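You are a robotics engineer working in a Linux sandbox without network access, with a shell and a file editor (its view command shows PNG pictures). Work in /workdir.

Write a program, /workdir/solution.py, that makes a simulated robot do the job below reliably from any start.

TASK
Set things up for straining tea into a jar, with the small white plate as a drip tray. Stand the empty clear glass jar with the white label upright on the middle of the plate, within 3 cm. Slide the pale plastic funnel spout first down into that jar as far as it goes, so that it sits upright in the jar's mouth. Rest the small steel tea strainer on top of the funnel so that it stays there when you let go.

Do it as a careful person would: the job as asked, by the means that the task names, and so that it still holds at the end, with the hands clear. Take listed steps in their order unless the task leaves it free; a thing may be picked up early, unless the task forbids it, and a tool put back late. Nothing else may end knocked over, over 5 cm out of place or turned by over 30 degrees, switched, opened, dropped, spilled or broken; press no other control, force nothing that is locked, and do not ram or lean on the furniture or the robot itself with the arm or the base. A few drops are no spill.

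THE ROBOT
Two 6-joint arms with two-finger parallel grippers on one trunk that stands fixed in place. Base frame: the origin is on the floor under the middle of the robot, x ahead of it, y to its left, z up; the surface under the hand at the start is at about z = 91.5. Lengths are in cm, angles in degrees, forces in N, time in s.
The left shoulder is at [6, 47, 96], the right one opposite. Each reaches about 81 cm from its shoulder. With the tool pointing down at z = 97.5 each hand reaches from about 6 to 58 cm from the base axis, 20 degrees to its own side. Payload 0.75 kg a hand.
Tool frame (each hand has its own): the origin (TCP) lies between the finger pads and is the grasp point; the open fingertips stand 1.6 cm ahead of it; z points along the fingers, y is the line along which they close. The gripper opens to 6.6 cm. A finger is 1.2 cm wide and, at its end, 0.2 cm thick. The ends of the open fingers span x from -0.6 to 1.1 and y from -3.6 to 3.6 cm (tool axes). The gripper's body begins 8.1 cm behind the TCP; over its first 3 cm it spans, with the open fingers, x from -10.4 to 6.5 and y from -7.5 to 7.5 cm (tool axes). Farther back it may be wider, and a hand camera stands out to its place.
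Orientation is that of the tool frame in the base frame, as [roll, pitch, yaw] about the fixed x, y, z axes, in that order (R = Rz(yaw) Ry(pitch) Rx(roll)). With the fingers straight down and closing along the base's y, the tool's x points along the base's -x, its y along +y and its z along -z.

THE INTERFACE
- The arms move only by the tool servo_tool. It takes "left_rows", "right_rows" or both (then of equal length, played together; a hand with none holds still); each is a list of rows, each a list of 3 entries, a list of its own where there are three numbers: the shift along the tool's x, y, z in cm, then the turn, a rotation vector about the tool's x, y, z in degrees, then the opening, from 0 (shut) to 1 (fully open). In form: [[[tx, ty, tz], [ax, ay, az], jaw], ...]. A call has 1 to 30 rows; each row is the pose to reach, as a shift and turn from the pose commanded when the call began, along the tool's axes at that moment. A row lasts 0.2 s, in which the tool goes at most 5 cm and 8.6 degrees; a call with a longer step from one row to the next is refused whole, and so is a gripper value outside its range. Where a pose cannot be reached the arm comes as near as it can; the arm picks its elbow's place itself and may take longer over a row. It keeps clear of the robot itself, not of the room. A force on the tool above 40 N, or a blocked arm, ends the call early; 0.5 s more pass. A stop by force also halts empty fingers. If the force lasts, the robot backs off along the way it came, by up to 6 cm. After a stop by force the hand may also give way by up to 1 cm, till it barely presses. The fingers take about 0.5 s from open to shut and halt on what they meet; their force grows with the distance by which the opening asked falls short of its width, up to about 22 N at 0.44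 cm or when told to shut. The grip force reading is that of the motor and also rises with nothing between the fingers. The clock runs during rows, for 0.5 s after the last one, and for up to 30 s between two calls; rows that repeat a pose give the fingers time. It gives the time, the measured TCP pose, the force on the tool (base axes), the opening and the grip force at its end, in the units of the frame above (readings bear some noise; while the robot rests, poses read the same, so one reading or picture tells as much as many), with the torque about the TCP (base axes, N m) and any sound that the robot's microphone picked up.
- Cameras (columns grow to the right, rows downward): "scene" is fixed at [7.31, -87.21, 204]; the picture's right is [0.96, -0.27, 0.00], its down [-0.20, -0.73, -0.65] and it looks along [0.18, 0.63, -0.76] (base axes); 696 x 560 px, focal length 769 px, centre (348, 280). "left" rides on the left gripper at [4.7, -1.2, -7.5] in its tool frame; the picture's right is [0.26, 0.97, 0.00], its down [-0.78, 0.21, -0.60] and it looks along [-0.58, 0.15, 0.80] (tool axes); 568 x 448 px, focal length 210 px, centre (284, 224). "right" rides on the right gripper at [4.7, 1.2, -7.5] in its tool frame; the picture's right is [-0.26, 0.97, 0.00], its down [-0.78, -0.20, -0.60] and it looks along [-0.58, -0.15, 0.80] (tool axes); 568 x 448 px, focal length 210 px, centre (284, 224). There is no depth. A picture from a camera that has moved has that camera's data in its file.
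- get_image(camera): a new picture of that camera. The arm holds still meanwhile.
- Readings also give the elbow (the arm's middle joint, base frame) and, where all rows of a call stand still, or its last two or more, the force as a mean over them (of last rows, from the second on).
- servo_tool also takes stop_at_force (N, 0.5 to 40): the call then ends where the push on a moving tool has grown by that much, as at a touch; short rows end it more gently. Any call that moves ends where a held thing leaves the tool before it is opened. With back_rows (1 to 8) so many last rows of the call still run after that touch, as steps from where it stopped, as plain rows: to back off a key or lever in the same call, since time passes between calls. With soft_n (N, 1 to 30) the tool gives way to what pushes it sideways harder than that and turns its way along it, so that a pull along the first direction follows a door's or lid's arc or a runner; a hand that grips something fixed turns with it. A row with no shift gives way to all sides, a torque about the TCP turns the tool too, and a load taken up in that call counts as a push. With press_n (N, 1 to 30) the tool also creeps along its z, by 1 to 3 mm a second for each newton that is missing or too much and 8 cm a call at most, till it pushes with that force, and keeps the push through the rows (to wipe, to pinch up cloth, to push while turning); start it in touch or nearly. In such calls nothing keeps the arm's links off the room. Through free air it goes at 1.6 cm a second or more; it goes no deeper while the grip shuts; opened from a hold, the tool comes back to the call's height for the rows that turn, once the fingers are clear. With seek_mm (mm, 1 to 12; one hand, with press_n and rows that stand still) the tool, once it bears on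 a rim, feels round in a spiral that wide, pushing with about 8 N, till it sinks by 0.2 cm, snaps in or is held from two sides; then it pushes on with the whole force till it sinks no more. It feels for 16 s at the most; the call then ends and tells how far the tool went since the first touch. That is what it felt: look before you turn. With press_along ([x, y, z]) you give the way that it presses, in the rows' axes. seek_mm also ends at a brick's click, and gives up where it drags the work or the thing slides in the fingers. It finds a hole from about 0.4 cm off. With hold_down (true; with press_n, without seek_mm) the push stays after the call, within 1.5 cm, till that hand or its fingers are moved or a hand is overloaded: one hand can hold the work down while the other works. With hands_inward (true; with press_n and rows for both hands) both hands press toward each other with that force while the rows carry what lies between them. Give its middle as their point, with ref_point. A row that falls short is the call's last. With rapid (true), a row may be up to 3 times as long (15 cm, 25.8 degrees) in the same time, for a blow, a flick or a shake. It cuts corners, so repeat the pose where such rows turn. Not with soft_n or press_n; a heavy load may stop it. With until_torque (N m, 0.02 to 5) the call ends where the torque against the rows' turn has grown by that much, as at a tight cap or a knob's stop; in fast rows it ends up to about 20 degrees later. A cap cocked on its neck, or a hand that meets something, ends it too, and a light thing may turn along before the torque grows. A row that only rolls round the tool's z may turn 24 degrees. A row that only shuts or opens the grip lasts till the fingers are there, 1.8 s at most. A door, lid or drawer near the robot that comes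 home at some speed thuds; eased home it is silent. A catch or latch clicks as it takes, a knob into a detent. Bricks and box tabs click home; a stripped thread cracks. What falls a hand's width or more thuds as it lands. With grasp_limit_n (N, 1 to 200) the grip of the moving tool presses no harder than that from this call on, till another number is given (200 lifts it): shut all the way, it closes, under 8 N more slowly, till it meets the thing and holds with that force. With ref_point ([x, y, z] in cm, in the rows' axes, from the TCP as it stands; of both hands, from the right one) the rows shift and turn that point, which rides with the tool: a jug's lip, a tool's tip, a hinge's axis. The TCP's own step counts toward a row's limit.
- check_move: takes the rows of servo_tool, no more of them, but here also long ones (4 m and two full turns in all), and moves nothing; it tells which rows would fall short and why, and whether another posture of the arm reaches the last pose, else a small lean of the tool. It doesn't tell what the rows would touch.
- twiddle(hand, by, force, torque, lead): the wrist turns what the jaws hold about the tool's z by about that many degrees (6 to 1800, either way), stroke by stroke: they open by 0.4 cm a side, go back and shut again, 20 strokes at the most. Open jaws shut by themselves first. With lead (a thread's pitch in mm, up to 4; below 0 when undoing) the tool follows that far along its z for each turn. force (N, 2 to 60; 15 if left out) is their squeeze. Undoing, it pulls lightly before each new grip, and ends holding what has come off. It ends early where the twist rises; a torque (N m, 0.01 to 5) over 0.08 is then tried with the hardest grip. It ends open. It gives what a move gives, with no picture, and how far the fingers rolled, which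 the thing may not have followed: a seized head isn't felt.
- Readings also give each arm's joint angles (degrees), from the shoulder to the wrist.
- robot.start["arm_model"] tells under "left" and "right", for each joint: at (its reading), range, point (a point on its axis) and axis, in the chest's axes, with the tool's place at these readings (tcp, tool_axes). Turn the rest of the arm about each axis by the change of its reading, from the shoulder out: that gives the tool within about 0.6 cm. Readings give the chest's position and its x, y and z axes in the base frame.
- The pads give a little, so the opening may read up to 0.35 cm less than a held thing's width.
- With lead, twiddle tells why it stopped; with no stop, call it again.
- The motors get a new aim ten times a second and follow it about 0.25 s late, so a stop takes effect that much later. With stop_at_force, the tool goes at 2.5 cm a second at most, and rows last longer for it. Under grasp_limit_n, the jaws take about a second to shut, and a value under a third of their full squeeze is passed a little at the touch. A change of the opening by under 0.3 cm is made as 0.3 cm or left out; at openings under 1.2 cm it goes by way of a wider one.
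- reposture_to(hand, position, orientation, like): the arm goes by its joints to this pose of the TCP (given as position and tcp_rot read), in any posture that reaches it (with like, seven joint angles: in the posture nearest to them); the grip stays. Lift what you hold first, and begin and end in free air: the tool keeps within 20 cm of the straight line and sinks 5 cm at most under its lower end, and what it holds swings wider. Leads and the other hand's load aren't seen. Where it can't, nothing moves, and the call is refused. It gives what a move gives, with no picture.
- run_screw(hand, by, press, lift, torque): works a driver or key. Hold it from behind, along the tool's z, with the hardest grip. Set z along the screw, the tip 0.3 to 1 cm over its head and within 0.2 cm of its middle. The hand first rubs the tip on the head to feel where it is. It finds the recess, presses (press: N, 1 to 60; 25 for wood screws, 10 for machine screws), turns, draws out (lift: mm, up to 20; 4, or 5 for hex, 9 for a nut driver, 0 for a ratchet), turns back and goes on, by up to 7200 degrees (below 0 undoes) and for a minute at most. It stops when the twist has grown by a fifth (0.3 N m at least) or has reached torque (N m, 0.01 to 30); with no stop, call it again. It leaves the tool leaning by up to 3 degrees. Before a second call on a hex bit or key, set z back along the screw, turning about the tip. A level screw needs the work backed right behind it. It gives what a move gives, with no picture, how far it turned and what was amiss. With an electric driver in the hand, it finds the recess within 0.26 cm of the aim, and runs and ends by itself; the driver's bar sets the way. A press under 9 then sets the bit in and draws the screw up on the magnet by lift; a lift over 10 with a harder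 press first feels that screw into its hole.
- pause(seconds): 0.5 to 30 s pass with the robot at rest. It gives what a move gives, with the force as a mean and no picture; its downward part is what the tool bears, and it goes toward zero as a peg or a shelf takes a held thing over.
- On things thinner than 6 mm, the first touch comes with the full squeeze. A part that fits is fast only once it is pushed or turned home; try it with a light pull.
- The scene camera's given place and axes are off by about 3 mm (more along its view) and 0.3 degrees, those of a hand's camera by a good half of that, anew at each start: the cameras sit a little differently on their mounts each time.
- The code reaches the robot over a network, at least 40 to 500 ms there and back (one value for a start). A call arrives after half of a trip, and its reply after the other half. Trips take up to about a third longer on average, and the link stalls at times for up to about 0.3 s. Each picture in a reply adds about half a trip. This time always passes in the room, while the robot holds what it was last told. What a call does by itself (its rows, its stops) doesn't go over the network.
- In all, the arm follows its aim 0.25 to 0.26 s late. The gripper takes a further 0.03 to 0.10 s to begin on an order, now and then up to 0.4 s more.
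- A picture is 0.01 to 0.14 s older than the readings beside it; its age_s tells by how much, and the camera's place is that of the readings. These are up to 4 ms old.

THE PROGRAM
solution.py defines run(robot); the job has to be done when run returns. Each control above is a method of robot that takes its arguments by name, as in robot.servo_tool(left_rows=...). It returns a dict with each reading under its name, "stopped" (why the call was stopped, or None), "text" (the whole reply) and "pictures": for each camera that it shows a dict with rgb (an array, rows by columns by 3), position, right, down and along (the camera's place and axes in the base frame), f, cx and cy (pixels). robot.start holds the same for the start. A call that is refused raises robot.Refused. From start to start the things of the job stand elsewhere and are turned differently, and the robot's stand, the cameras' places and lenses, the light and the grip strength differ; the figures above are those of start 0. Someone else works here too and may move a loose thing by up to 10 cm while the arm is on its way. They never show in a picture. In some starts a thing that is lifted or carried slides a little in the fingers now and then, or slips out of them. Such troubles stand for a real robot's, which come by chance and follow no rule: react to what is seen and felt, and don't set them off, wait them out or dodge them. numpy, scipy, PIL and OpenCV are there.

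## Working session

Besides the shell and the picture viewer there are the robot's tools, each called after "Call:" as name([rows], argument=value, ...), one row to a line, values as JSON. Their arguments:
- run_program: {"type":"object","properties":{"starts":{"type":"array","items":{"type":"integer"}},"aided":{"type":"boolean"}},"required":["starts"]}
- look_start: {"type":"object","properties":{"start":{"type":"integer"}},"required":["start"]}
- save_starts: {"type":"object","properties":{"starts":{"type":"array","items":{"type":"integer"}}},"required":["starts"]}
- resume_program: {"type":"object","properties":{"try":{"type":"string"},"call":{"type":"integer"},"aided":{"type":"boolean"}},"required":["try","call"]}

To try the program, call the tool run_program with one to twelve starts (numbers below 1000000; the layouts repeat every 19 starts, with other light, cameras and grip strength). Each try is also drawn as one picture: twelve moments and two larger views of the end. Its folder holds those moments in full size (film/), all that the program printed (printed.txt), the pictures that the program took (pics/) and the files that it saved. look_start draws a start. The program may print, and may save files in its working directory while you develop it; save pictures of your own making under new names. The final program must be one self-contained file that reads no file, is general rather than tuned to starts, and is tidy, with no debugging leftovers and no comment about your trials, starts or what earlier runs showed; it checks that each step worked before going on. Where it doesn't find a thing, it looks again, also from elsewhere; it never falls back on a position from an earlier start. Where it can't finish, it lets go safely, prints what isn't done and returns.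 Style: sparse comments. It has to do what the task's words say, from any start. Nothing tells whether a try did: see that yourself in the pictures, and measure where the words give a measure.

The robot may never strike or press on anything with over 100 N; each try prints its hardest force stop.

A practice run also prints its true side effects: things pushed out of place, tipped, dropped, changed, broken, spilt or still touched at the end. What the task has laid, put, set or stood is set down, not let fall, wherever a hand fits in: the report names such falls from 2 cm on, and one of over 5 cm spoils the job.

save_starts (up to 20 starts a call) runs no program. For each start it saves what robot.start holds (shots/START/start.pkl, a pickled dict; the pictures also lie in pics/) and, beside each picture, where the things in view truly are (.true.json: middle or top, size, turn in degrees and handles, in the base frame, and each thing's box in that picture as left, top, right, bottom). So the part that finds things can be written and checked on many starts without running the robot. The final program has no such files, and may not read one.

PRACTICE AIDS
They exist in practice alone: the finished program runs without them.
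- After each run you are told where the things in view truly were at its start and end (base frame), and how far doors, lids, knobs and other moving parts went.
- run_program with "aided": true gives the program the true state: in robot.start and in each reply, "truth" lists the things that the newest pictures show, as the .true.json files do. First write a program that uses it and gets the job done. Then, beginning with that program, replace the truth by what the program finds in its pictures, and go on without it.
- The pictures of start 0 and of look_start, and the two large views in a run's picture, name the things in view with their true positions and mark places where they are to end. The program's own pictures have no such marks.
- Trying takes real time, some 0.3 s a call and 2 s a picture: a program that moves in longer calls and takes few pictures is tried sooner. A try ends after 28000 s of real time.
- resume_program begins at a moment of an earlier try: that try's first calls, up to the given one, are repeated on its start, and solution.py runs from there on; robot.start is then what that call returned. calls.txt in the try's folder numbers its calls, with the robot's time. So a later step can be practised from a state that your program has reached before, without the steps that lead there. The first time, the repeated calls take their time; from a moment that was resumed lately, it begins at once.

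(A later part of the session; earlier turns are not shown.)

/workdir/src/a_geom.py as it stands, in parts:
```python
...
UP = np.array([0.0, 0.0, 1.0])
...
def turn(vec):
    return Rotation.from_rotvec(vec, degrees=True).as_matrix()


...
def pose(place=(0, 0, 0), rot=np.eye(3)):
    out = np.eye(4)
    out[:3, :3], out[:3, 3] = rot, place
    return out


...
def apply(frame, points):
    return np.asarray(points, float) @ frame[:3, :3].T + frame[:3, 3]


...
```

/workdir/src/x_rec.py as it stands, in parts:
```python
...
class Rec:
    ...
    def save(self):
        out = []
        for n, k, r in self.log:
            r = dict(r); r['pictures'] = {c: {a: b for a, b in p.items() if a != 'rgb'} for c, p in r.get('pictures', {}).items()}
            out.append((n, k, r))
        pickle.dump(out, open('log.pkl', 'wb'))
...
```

View /workdir/pics/m.png

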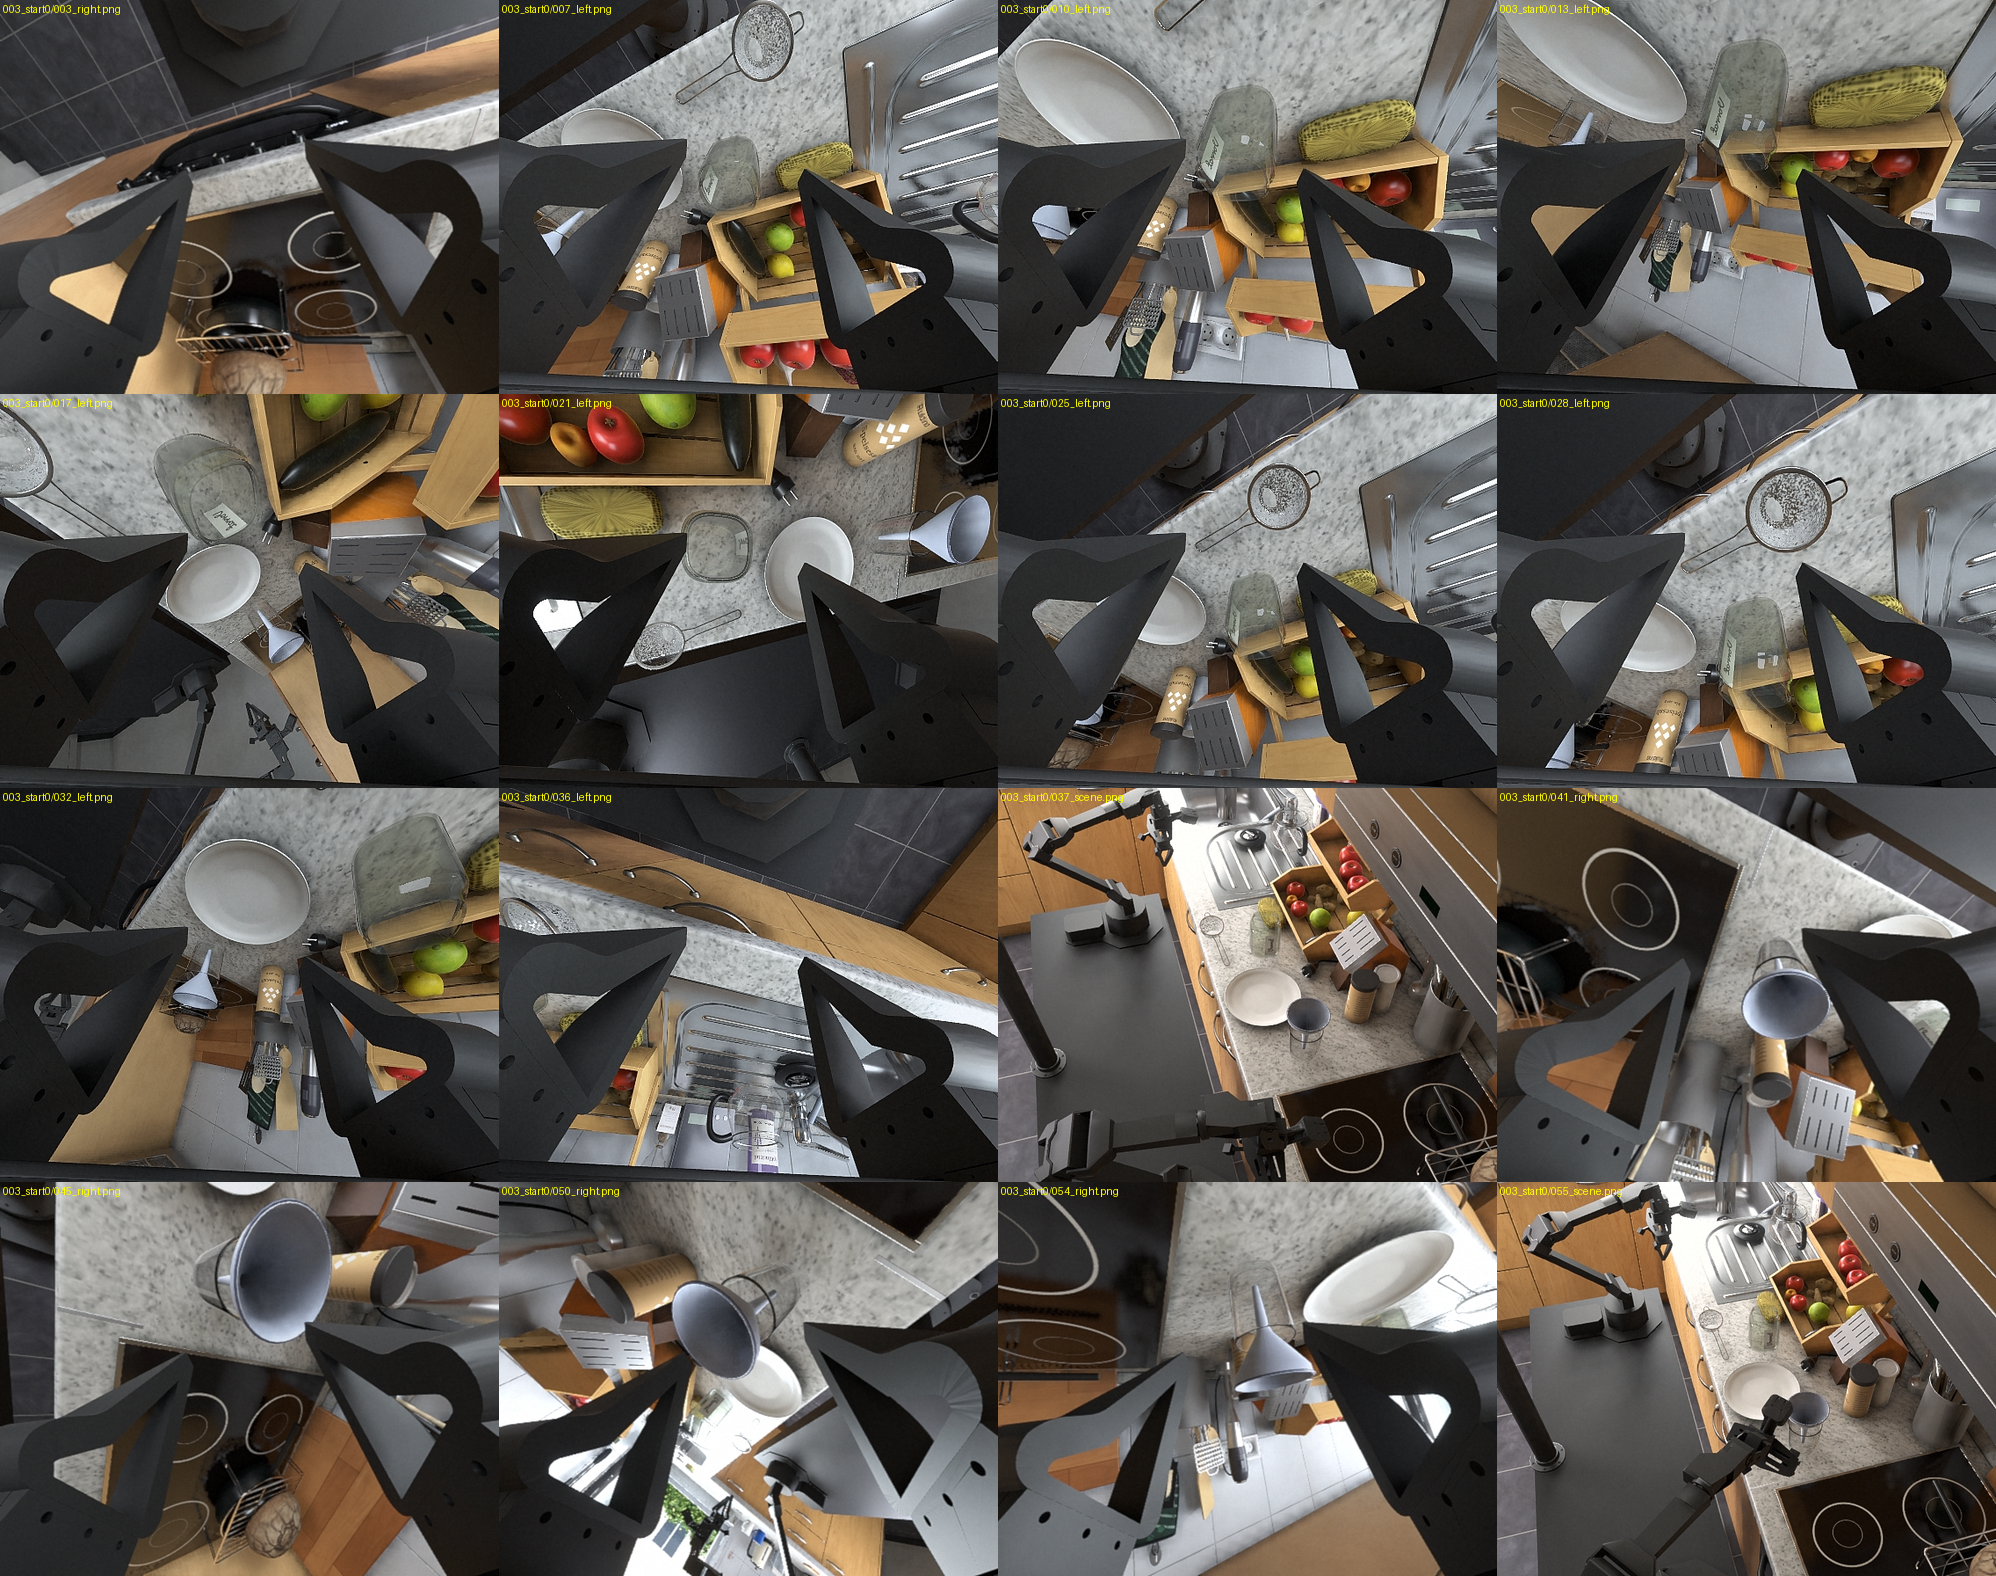

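```bash
cd /workdir; cat > src/c_view.py <<'E'


COUNTER = 91.0


class View:
    """A picture with its camera's pose."""

    def __init__(self, picture):
        self.rgb = np.asarray(picture["rgb"])
        axes = np.array([picture["right"], picture["down"], picture["along"]]).T
        self.frame = pose(picture["position"], Rotation.from_matrix(axes).as_matrix())
        self.f, self.centre = picture["f"], np.array([picture["cx"], picture["cy"]]) - 0.5
        self.log = np.log(self.rgb.astype(np.float32) + 6)
        self.grey = self.log.mean(axis=2)
        self.free = np.ones(self.grey.shape, np.float32)

    def pixels(self, points, frame=None):
        frame = self.frame if frame is None else frame
        local = (points - frame[:3, 3]) @ frame[:3, :3]
        return local[..., :2] / np.maximum(local[..., 2:], 0.05) * self.f + self.centre

    def plan(self, image, corner, size, step, height=COUNTER):
        """The image as seen from straight above on a level plane: columns along x, rows along y."""
        rot, place = self.frame[:3, :3], self.frame[:3, 3]
        grid = np.array([[step, 0, corner[0]], [0, step, corner[1]], [0, 0, height]]) - np.outer(place, UP)
        lens = np.array([[self.f, 0, self.centre[0]], [0, self.f, self.centre[1]], [0, 0, 1]])
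        warp = lens @ rot.T @ grid
        out = cv2.warpPerspective(image, warp, size, flags=cv2.INTER_LINEAR | cv2.WARP_INVERSE_MAP)
        out[np.add.outer(np.arange(size[1]) * warp[2, 1], np.arange(size[0]) * warp[2, 0]) + warp[2, 2] < 1] = 0
        return out


def blur(image, sigma):
    return cv2.GaussianBlur(image, (0, 0), sigma)


MAP_CORNER, MAP_STEP, MAP_SIZE = np.array([10.0, -60.0]), 0.16, (440, 780)


def grain(view):
    """The fine pattern of the counter from above, and where it was seen."""
    fine = view.plan(view.grey, MAP_CORNER - MAP_STEP / 4, tuple(2 * n for n in MAP_SIZE), MAP_STEP / 2)
    flat = cv2.resize(fine, MAP_SIZE, interpolation=cv2.INTER_AREA)
    detail = blur(flat, 0.9) - blur(flat, 3.5)
    return detail / np.sqrt(blur(detail ** 2, 5) + 2e-5), view.plan(view.free, MAP_CORNER, MAP_SIZE, MAP_STEP) > 0.99


def match_grain(view, reference, reach, half=14, least=0.4):
    """Pairs of a pixel in the view and the point of the counter that it shows."""
    pattern, seen = grain(view)
    seen = cv2.erode(seen.astype(np.uint8), np.ones((2 * half + 1, 2 * half + 1), np.uint8))
    edge, pairs = half + reach, []
    for row in range(edge, MAP_SIZE[1] - edge, 12):
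        for col in range(edge, MAP_SIZE[0] - edge, 12):
            point = np.r_[MAP_CORNER + MAP_STEP * np.array([col, row]), COUNTER]
            ray = view.frame[:3, 3] - point
            if not seen[row, col] or ray @ ray / ray[2] > 110:
                continue
            fit = cv2.matchTemplate(reference[row - edge:row + edge + 1, col - edge:col + edge + 1],
                                    pattern[row - half:row + half + 1, col - half:col + half + 1], cv2.TM_CCOEFF_NORMED)
            _, top, _, (i, j) = cv2.minMaxLoc(fit)
            if top < least or min(i, j) == 0 or max(i, j) == 2 * reach:
                continue
            sides = np.array([[fit[j, i - 1], fit[j, i + 1]], [fit[j - 1, i], fit[j + 1, i]]])
            bow = 2 * top - sides.sum(axis=1)
            if bow.min() > 0.02:
                offset = np.array([i, j]) - reach + (sides[:, 1] - sides[:, 0]) / (2 * bow)
                pairs.append(np.r_[point, point + np.r_[offset * MAP_STEP, 0]])
    pairs = np.array(pairs).reshape(-1, 6)
    return view.pixels(pairs[:, :3]), pairs[:, 3:]


def nudged(frame, change, about):
    """The frame turned about a point by change[:3] and shifted by change[3:]."""
    rot = turn(change[:3])
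    return pose(about + rot @ (frame[:3, 3] - about) + change[3:], rot @ frame[:3, :3])


def locate_camera(view, reference, tcp):
    """Corrects the view's pose by the counter's pattern. Gives the number of matches that agree."""
    read, change, agree = view.frame, np.zeros(6), 0
    for reach, slack in ((34, 0.6), (8, 0.3), (4, 0.2)):
        pixels, points = match_grain(view, reference, reach)
        if len(points) < 6:
            break
        rays = np.c_[(pixels - view.centre) / view.f, np.ones(len(pixels))]

        def misses(change):
            frame = nudged(read, change, tcp)
            way = rays @ frame[:3, :3].T
            depth = (frame[2, 3] - COUNTER) / np.maximum(-way[:, 2:], 0.05)
            return (frame[:3, 3] + way * depth - points)[:, :2]

        now = misses(change)
        slope = np.stack([(misses(change + d) - now) / 0.01 for d in np.eye(6) * 0.01], axis=2)
        spread = np.array([3, 3, 3, 0.6, 0.6, 0.6])
        picks = np.random.default_rng(0).integers(len(points), size=(300, 3))
        rows = slope[picks].reshape(-1, 6, 6) / (slack / 3)
        normal = rows.transpose(0, 2, 1) @ rows + np.diag(spread ** -2)
        steps = np.linalg.solve(normal, -rows.transpose(0, 2, 1) @ now[picks].reshape(-1, 6, 1) / (slack / 3))[..., 0]
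        gaps = np.linalg.norm(now + np.einsum("nij,kj->kni", slope, steps), axis=2)
        best = np.argmax(np.clip(1 - (gaps / slack) ** 2, 0, 1).sum(axis=1) - 0.1 * (((change + steps) / spread) ** 2).sum(axis=1))
        good = gaps[best] < slack
        change = least_squares(lambda c: np.r_[misses(c)[good].ravel() / (slack / 2), c / spread], change + steps[best], loss="soft_l1").x
        view.frame, agree = nudged(read, change, tcp), int(good.sum())
    view.change = change
    return agree
E
cat > dev.py <<'E'
import pickle, glob, os, json, numpy as np
from PIL import Image
np.set_printoptions(precision=2,suppress=True,linewidth=200)
def lib(*parts):
    g={}
    for p in parts: exec(compile(open(f'/workdir/src/{p}.py').read(),p,'exec'),g)
    return g
def pics(run):
    """yield (call no, cam, picture dict, last readings, truth)"""
    log=pickle.load(open(run+'/log.pkl','rb'))
    fs=sorted(glob.glob(run+'/pics/*.png')); fs=[f for f in fs if not os.path.basename(f).startswith('000')]
    last=None;k=0;out=[]
    for n,a,r in log:
        if 'left_position' in r: last=r
        for c,p in r['pictures'].items():
            if n=='start': f=f'{run}/pics/000_{c}.png'
            else: f=fs[k];k+=1
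            p=dict(p);p['rgb']=np.array(Image.open(f).convert('RGB'))
            out.append((os.path.basename(f)[:3],c,p,last,r.get('truth')))
    return out
E
cat > t_reg.py <<'E'
import sys,time
from dev import *
globals().update(lib('a_geom','c_view'))
for run in sys.argv[1:]:
    P=pics(run)
    sc=[View(p) for n,c,p,l,t in P if c=='scene'][1]
    ref,seen=grain(sc)
    for n,c,p,l,t in P:
        if c=='scene':continue
        v=View(p); v.free=(cv2.erode((blur(v.grey,2)>3.9).astype(np.uint8),np.ones((3,3)))).astype(np.float32)
        t0=time.time();k=locate_camera(v,ref,np.array(l[c+'_position']))
        R=Rotation.from_euler('xyz',l[c+'_tcp_rot'],degrees=True).as_matrix()
        print(n,c,k,v.change,'tool',R.T@v.change[:3],R.T@v.change[3:],l[c+'_joint angles'],round(time.time()-t0,1))
E
python3 t_reg.py runs/003_start0 runs/003_start13
```

```text
000 right 42 [-3.15  3.62 -3.15 -0.31  0.37  0.25] tool [3.11 3.62 3.18] [ 0.31  0.38 -0.25] [0.1, -19.3, 0.0, 90.8, 0.1, 108.9, -0.2] 0.2
000 left 176 [-1.3   0.74  1.07 -0.14  0.72  0.72] tool [ 1.31  0.75 -1.06] [ 0.14  0.72 -0.71] [59.5, 13.6, 0.0, 46.1, 0.0, 121.1, 59.4] 0.6
003 right 5 [-2.67  4.63 -0.92 -0.13 -0.05 -0.09] tool [2.66 4.64 0.9 ] [ 0.13 -0.05  0.09] [-11.8, -41.8, 0.0, 124.9, -0.2, 96.8, -12.0] 0.2
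007 left 129 [-1.26  0.19  1.17  0.01  0.88  0.6 ] tool [ 1.12 -0.64 -1.16] [ 0.54  0.7  -0.6 ] [37.8, 2.5, 0.0, 71.8, 0.4, 106.2, -0.2] 0.6
010 left 75 [-1.67  0.27  1.44 -0.16  0.91  0.57] tool [ 0.88 -0.82 -1.87] [ 0.45  0.62 -0.77] [38.3, -9.5, 0.0, 99.2, -0.2, 69.8, -0.1] 0.3
013 left 43 [-2.03  0.33  1.09 -0.21  1.05  0.41] tool [ 0.67 -0.98 -2.01] [ 0.35  0.71 -0.84] [38.3, -24.3, 0.0, 119.4, -0.6, 44.5, 0.7] 0.3
017 left 82 [-2.06  0.24  1.24  0.07  0.81  0.63] tool [-1.08 -0.9  -1.96] [ 0.67 -0.07 -0.77] [38.2, -7.3, 0.0, 91.8, 0.0, 65.3, -90.3] 0.3
021 left 128 [-2.15  0.32  1.1  -0.02  0.59  0.63] tool [-1.4   0.64 -1.88] [ 0.13 -0.43 -0.74] [38.2, -2.5, 0.0, 83.5, 0.1, 69.5, -160.3] 0.3
025 left 121 [-1.31  0.25  1.35 -0.09  0.83  0.57] tool [ 1.1  -0.75 -1.35] [ 0.65  0.52 -0.57] [44.9, -9.2, 0.0, 92.6, 0.0, 96.5, 0.0] 0.3
028 left 95 [-1.26  0.2   1.55 -0.21  0.79  0.53] tool [ 1.02 -0.74 -1.56] [ 0.7   0.42 -0.54] [44.7, -9.5, 0.0, 105.8, 0.1, 83.1, 0.1] 0.3
032 left 85 [-1.82  0.96  1.15 -0.13  0.96  0.56] tool [ 0.97 -1.02 -1.9 ] [ 0.49  0.41 -0.92] [57.7, -9.5, 0.0, 94.2, -0.2, 65.3, 0.0] 0.3
036 left 28 [-0.35  0.6   2.18  0.25  0.91  0.68] tool [ 0.36  0.59 -2.18] [-0.24  0.91 -0.69] [-12.8, -41.8, 0.0, 125.2, 0.3, 96.9, -12.8] 0.3
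041 right 120 [-4.42  1.46 -2.91  0.36 -0.56  0.27] tool [2.43 3.97 2.92] [ 0.08 -0.66 -0.26] [39.8, 1.7, 0.0, 72.6, -0.2, 106.2, -0.2] 0.3
045 right 53 [-3.01  2.55 -1.78  0.73 -0.46 -0.52] tool [ 3.89 -1.59  1.02] [-0.81 -0.09  0.58] [39.9, -19.1, 0.0, 105.6, -0.4, 57.6, 90.3] 0.2
050 right 91 [-3.06  2.42 -1.78  0.43 -0.67 -0.91] tool [-3.82  1.7   0.94] [0.79 0.62 0.68] [39.6, -19.3, 0.0, 105.8, -0.3, 57.4, -90.0] 0.3
054 right 87 [-2.94  2.72 -1.11  0.35 -0.17 -0.92] tool [1.16 3.97 0.42] [ 0.54 -0.35  0.75] [39.4, -35.9, 0.0, 129.0, 0.6, 41.5, -0.7] 0.2
000 right 42 [ 2.05  0.    0.81 -0.33  0.18 -0.18] tool [-2.05  0.   -0.83] [0.33 0.18 0.18] [-0.1, -19.3, 0.0, 90.7, -0.1, 108.9, -0.2] 0.2
000 left 199 [-0.22 -0.74 -1.12 -0.38 -0.25 -0.15] tool [ 0.21 -0.75  1.12] [ 0.37 -0.25  0.15] [59.5, 14.7, 0.0, 44.5, 0.1, 121.5, 59.4] 0.4
003 right 2 [ 4.21  5.36 -5.48  0.06  0.17  0.09] tool [-4.18  5.37  5.49] [-0.06  0.17 -0.09] [-12.2, -42.0, 0.0, 125.1, 0.0, 96.7, -12.2] 0.1
007 left 155 [ 0.08 -0.72 -1.34 -0.38 -0.14 -0.15] tool [-0.48 -0.54  1.34] [ 0.24 -0.33  0.16] [33.5, 10.0, 0.0, 62.0, 0.4, 108.3, -0.5] 0.4
010 left 70 [ 0.54 -1.   -1.43 -0.4  -0.13 -0.07] tool [-0.44 -0.53  1.69] [ 0.27 -0.33 -0.03] [33.7, -2.6, 0.0, 91.8, 0.0, 70.6, -0.1] 0.3
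014 left 37 [ 2.97 -0.73 -0.47 -0.35 -0.95  0.15] tool [-1.87  1.06  2.22] [-0.28 -0.98  0.04] [33.9, -17.5, 0.0, 113.5, 0.4, 43.5, -0.6] 0.3
018 left 102 [ 0.72 -1.16 -1.27 -0.59 -0.26 -0.26] tool [-0.56  0.44  1.72] [-0.54 -0.43  0.05] [33.7, -0.7, 0.0, 84.3, 0.1, 66.2, -90.3] 0.3
021 left 134 [ 1.16 -1.27 -1.11 -0.67 -0.2  -0.14] tool [0.71 0.69 1.79] [-0.61  0.35 -0.11] [34.0, 4.5, 0.0, 74.8, -0.1, 70.7, -160.2] 0.3
025 left 136 [ 0.17 -0.75 -1.39 -0.41 -0.1  -0.16] tool [-0.56 -0.52  1.4 ] [ 0.29 -0.31  0.16] [33.7, -3.3, 0.0, 85.8, 0.2, 97.5, 0.0] 0.4
028 left 84 [ 0.04 -0.55 -1.57 -0.39 -0.02 -0.15] tool [-0.33 -0.43  1.57] [ 0.32 -0.24  0.15] [33.7, -3.4, 0.0, 99.8, -0.1, 83.4, -0.1] 0.3
032 left 74 [ 0.29 -1.35 -1.38 -0.43 -0.29 -0.09] tool [-0.38 -0.58  1.82] [ 0.06 -0.52  0.06] [53.6, -4.5, 0.0, 88.6, -0.5, 65.5, 0.3] 0.3
036 left 52 [-0.25  1.56 -1.35  0.04  0.51  0.32] tool [0.22 1.57 1.35] [-0.04  0.51 -0.32] [-12.4, -41.1, 0.0, 125.1, 0.1, 97.0, -12.3] 0.3
042 right 129 [ 1.61  0.93  0.68 -0.72  0.01  0.15] tool [-1.85 -0.21 -0.69] [ 0.58  0.44 -0.15] [36.3, 10.2, 0.0, 61.8, -0.2, 108.4, -0.2] 0.3
046 right 82 [ 1.33  0.69  0.03 -0.7   0.1   0.19] tool [-0.23  1.22  0.85] [ 0.49 -0.29 -0.45] [36.0, -11.7, 0.0, 98.7, -0.3, 57.1, 90.0] 0.3
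051 right 59 [ 1.38  0.53  0.07 -0.66 -0.1   0.13] tool [ 0.39 -1.19  0.78] [-0.31  0.4  -0.46] [35.9, -12.0, 0.0, 99.0, 0.0, 56.9, -90.3] 0.3
055 right 76 [ 1.11  0.53 -0.37 -0.7  -0.05  0.12] tool [-0.59 -0.23  1.12] [ 0.34  0.37 -0.5 ] [35.6, -27.6, 0.0, 123.8, 0.9, 38.6, -0.7] 0.2
```

```bash
cd /workdir; cat >> dev.py <<'E'
import cv2
def views(run, g, which=1):
    P=pics(run); out=[]
    scs=[p for n,c,p,l,t in P if c=='scene']
    ref,seen=g['grain'](g['View'](scs[min(which,len(scs)-1)]))
    for n,c,p,l,t in P:
        v=g['View'](p); v.n=n; v.cam=c; v.truth=t; v.last=l; v.agree=999
        if c!='scene':
            v.free=(cv2.erode((g['blur'](v.grey,2)>3.9).astype(np.uint8),np.ones((3,3)))).astype(np.float32)
            v.agree=g['locate_camera'](v,ref,np.array(l[c+'_position']))
        out.append(v)
    return out
def tr(t,name):
    for x in t or []:
        if x['name']==name and 'centre' in x: return x
def crop(v, curves, size=500, pad=1.15, label='', box=None, draw=True):
    px=[v.pixels(c) for c in curves]; a=np.vstack(px) if box is None else v.pixels(box)
    c=(a.min(0)+a.max(0))/2; h=max((a.max(0)-a.min(0)).max()/2*pad,10); s=size/(2*h)
    M=np.array([[s,0,size/2-c[0]*s],[0,s,size/2-c[1]*s]])
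    im=cv2.warpAffine(v.rgb,M,(size,size),flags=cv2.INTER_CUBIC)
    if draw:
      for p in px:
        for q in (p-c)*s+size/2:
            if np.abs(q).max()<5000: cv2.circle(im,(int(q[0]*16),int(q[1]*16)),20,(255,0,0),-1,cv2.LINE_AA,4)
    cv2.putText(im,label,(3,14),0,0.45,(0,255,255),1)
    return im
def sheet(ims, cols, out='/workdir/pics/m.png'):
    h,w=ims[0].shape[:2]; W=np.zeros((h*((len(ims)+cols-1)//cols),w*cols,3),np.uint8)
    for j,im in enumerate(ims): W[h*(j//cols):h*(j//cols+1),w*(j%cols):w*(j%cols+1)]=im
    Image.fromarray(W).save(out)
E
cat > t_shape.py <<'E'
from dev import *
g=lib('a_geom','c_view');globals().update(g)
ims=[]
def sq(h,z,n=4,k=40):
    a=np.linspace(0,2*np.pi,k,endpoint=False); r=h/(np.abs(np.cos(a))**n+np.abs(np.sin(a))**n)**(1/n)
    return np.c_[r*np.cos(a),r*np.sin(a),0*a+z]
for run,off,sel in (('runs/003_start0',[0,.5,0],['007','017','021','032']),('runs/003_start13',[-.3,0,0],['007','018','021','028'])):
    V=views(run,g)
    t=tr(V[0].truth,'glass jar'); T=pose(np.r_[t['centre'][:2],91]+off,turn([0,0,t['yaw']]))
    for v in V:
        if v.n in sel:
            ims.append(crop(v,[apply(T,sq(h,z)) for h,z in ((4.2,0.6),(4.2,9),(3.6,11.4))],label=v.n))
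sheet(ims,4)
E
python3 t_shape.py
```

```text
(no output)
```

View /workdir/pics/m.png

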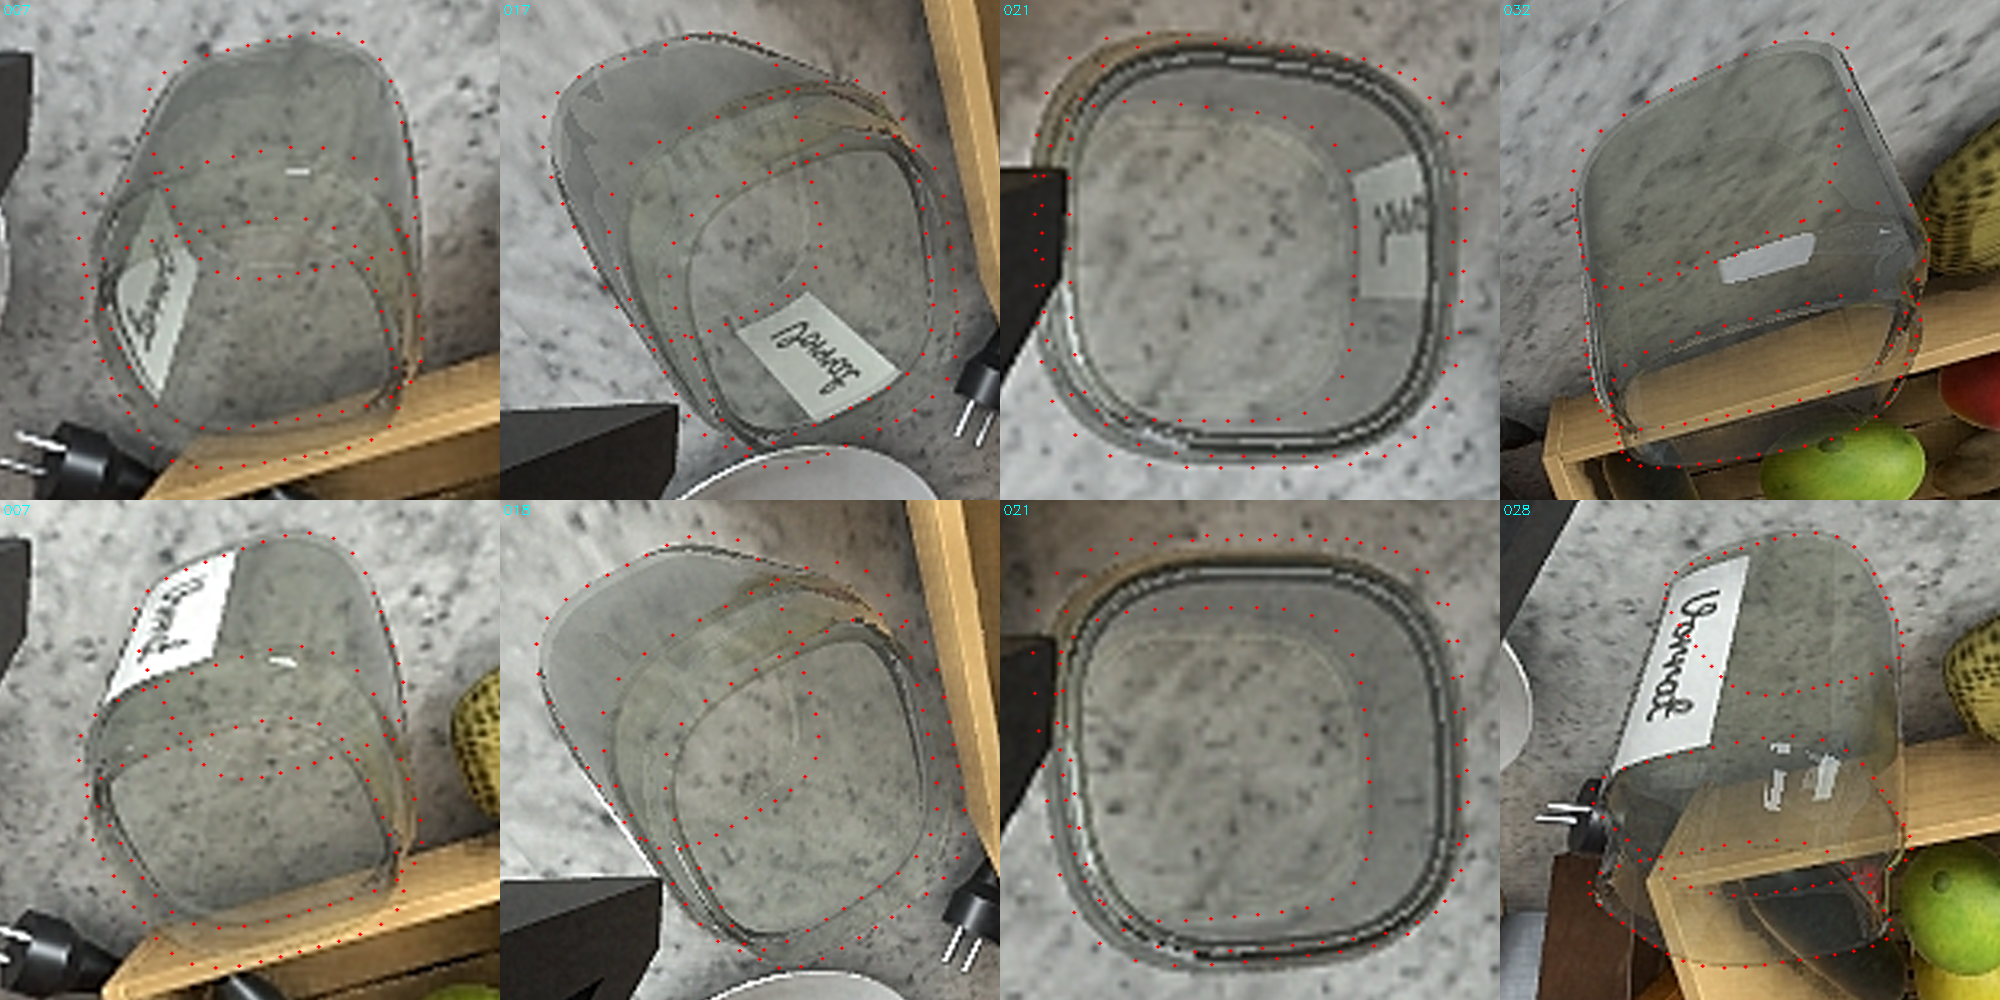

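```bash
cd /workdir; cat > t_shape2.py <<'E'
from dev import *
g=lib('a_geom','c_view');globals().update(g)
ims=[]
def ring(h,z,k=40):
    a=np.linspace(0,2*np.pi,k,endpoint=False)
    return np.c_[h*np.cos(a),h*np.sin(a),0*a+z]
for run,off,sel,sel2 in (('runs/003_start0',[0,.5,0],['021','045','054'],['007','028','000']),('runs/003_start13',[-.3,0,0],['046','055','051'],['028','025','007'])):
    V=views(run,g)
    t=tr(V[0].truth,'funnel'); T=pose(np.r_[t['centre'][:2],105.8]+off)
    for v in V:
        if v.n in sel:
            ims.append(crop(v,[apply(T,ring(h,z,k)) for h,z,k in ((4.55,0,30),(4.45,-1,20),(.9,-6,6),(.45,-13.6,6))],label=v.n,size=480))
    t=tr(V[0].truth,'tea strainer'); T=pose(np.r_[t['centre'][:2],91]+off,turn([0,0,t['yaw']]))
    T=T@pose([4.7,0,3.65],turn([0,-14.5,0]))
    for v in V:
        if v.n in sel2 and v.cam=='left':
            h=np.array([[x,y,0] for x in np.arange(-14,-3,1.) for y in (-.8,.8)])
            ims.append(crop(v,[apply(T,ring(3.1,0,24)),apply(T,h),apply(T,np.array([[4.6,0,0],[0,0,-3.6]]))],label=v.n,size=480))
sheet(ims,4)
E
python3 t_shape2.py
```

```text
(no output)
```

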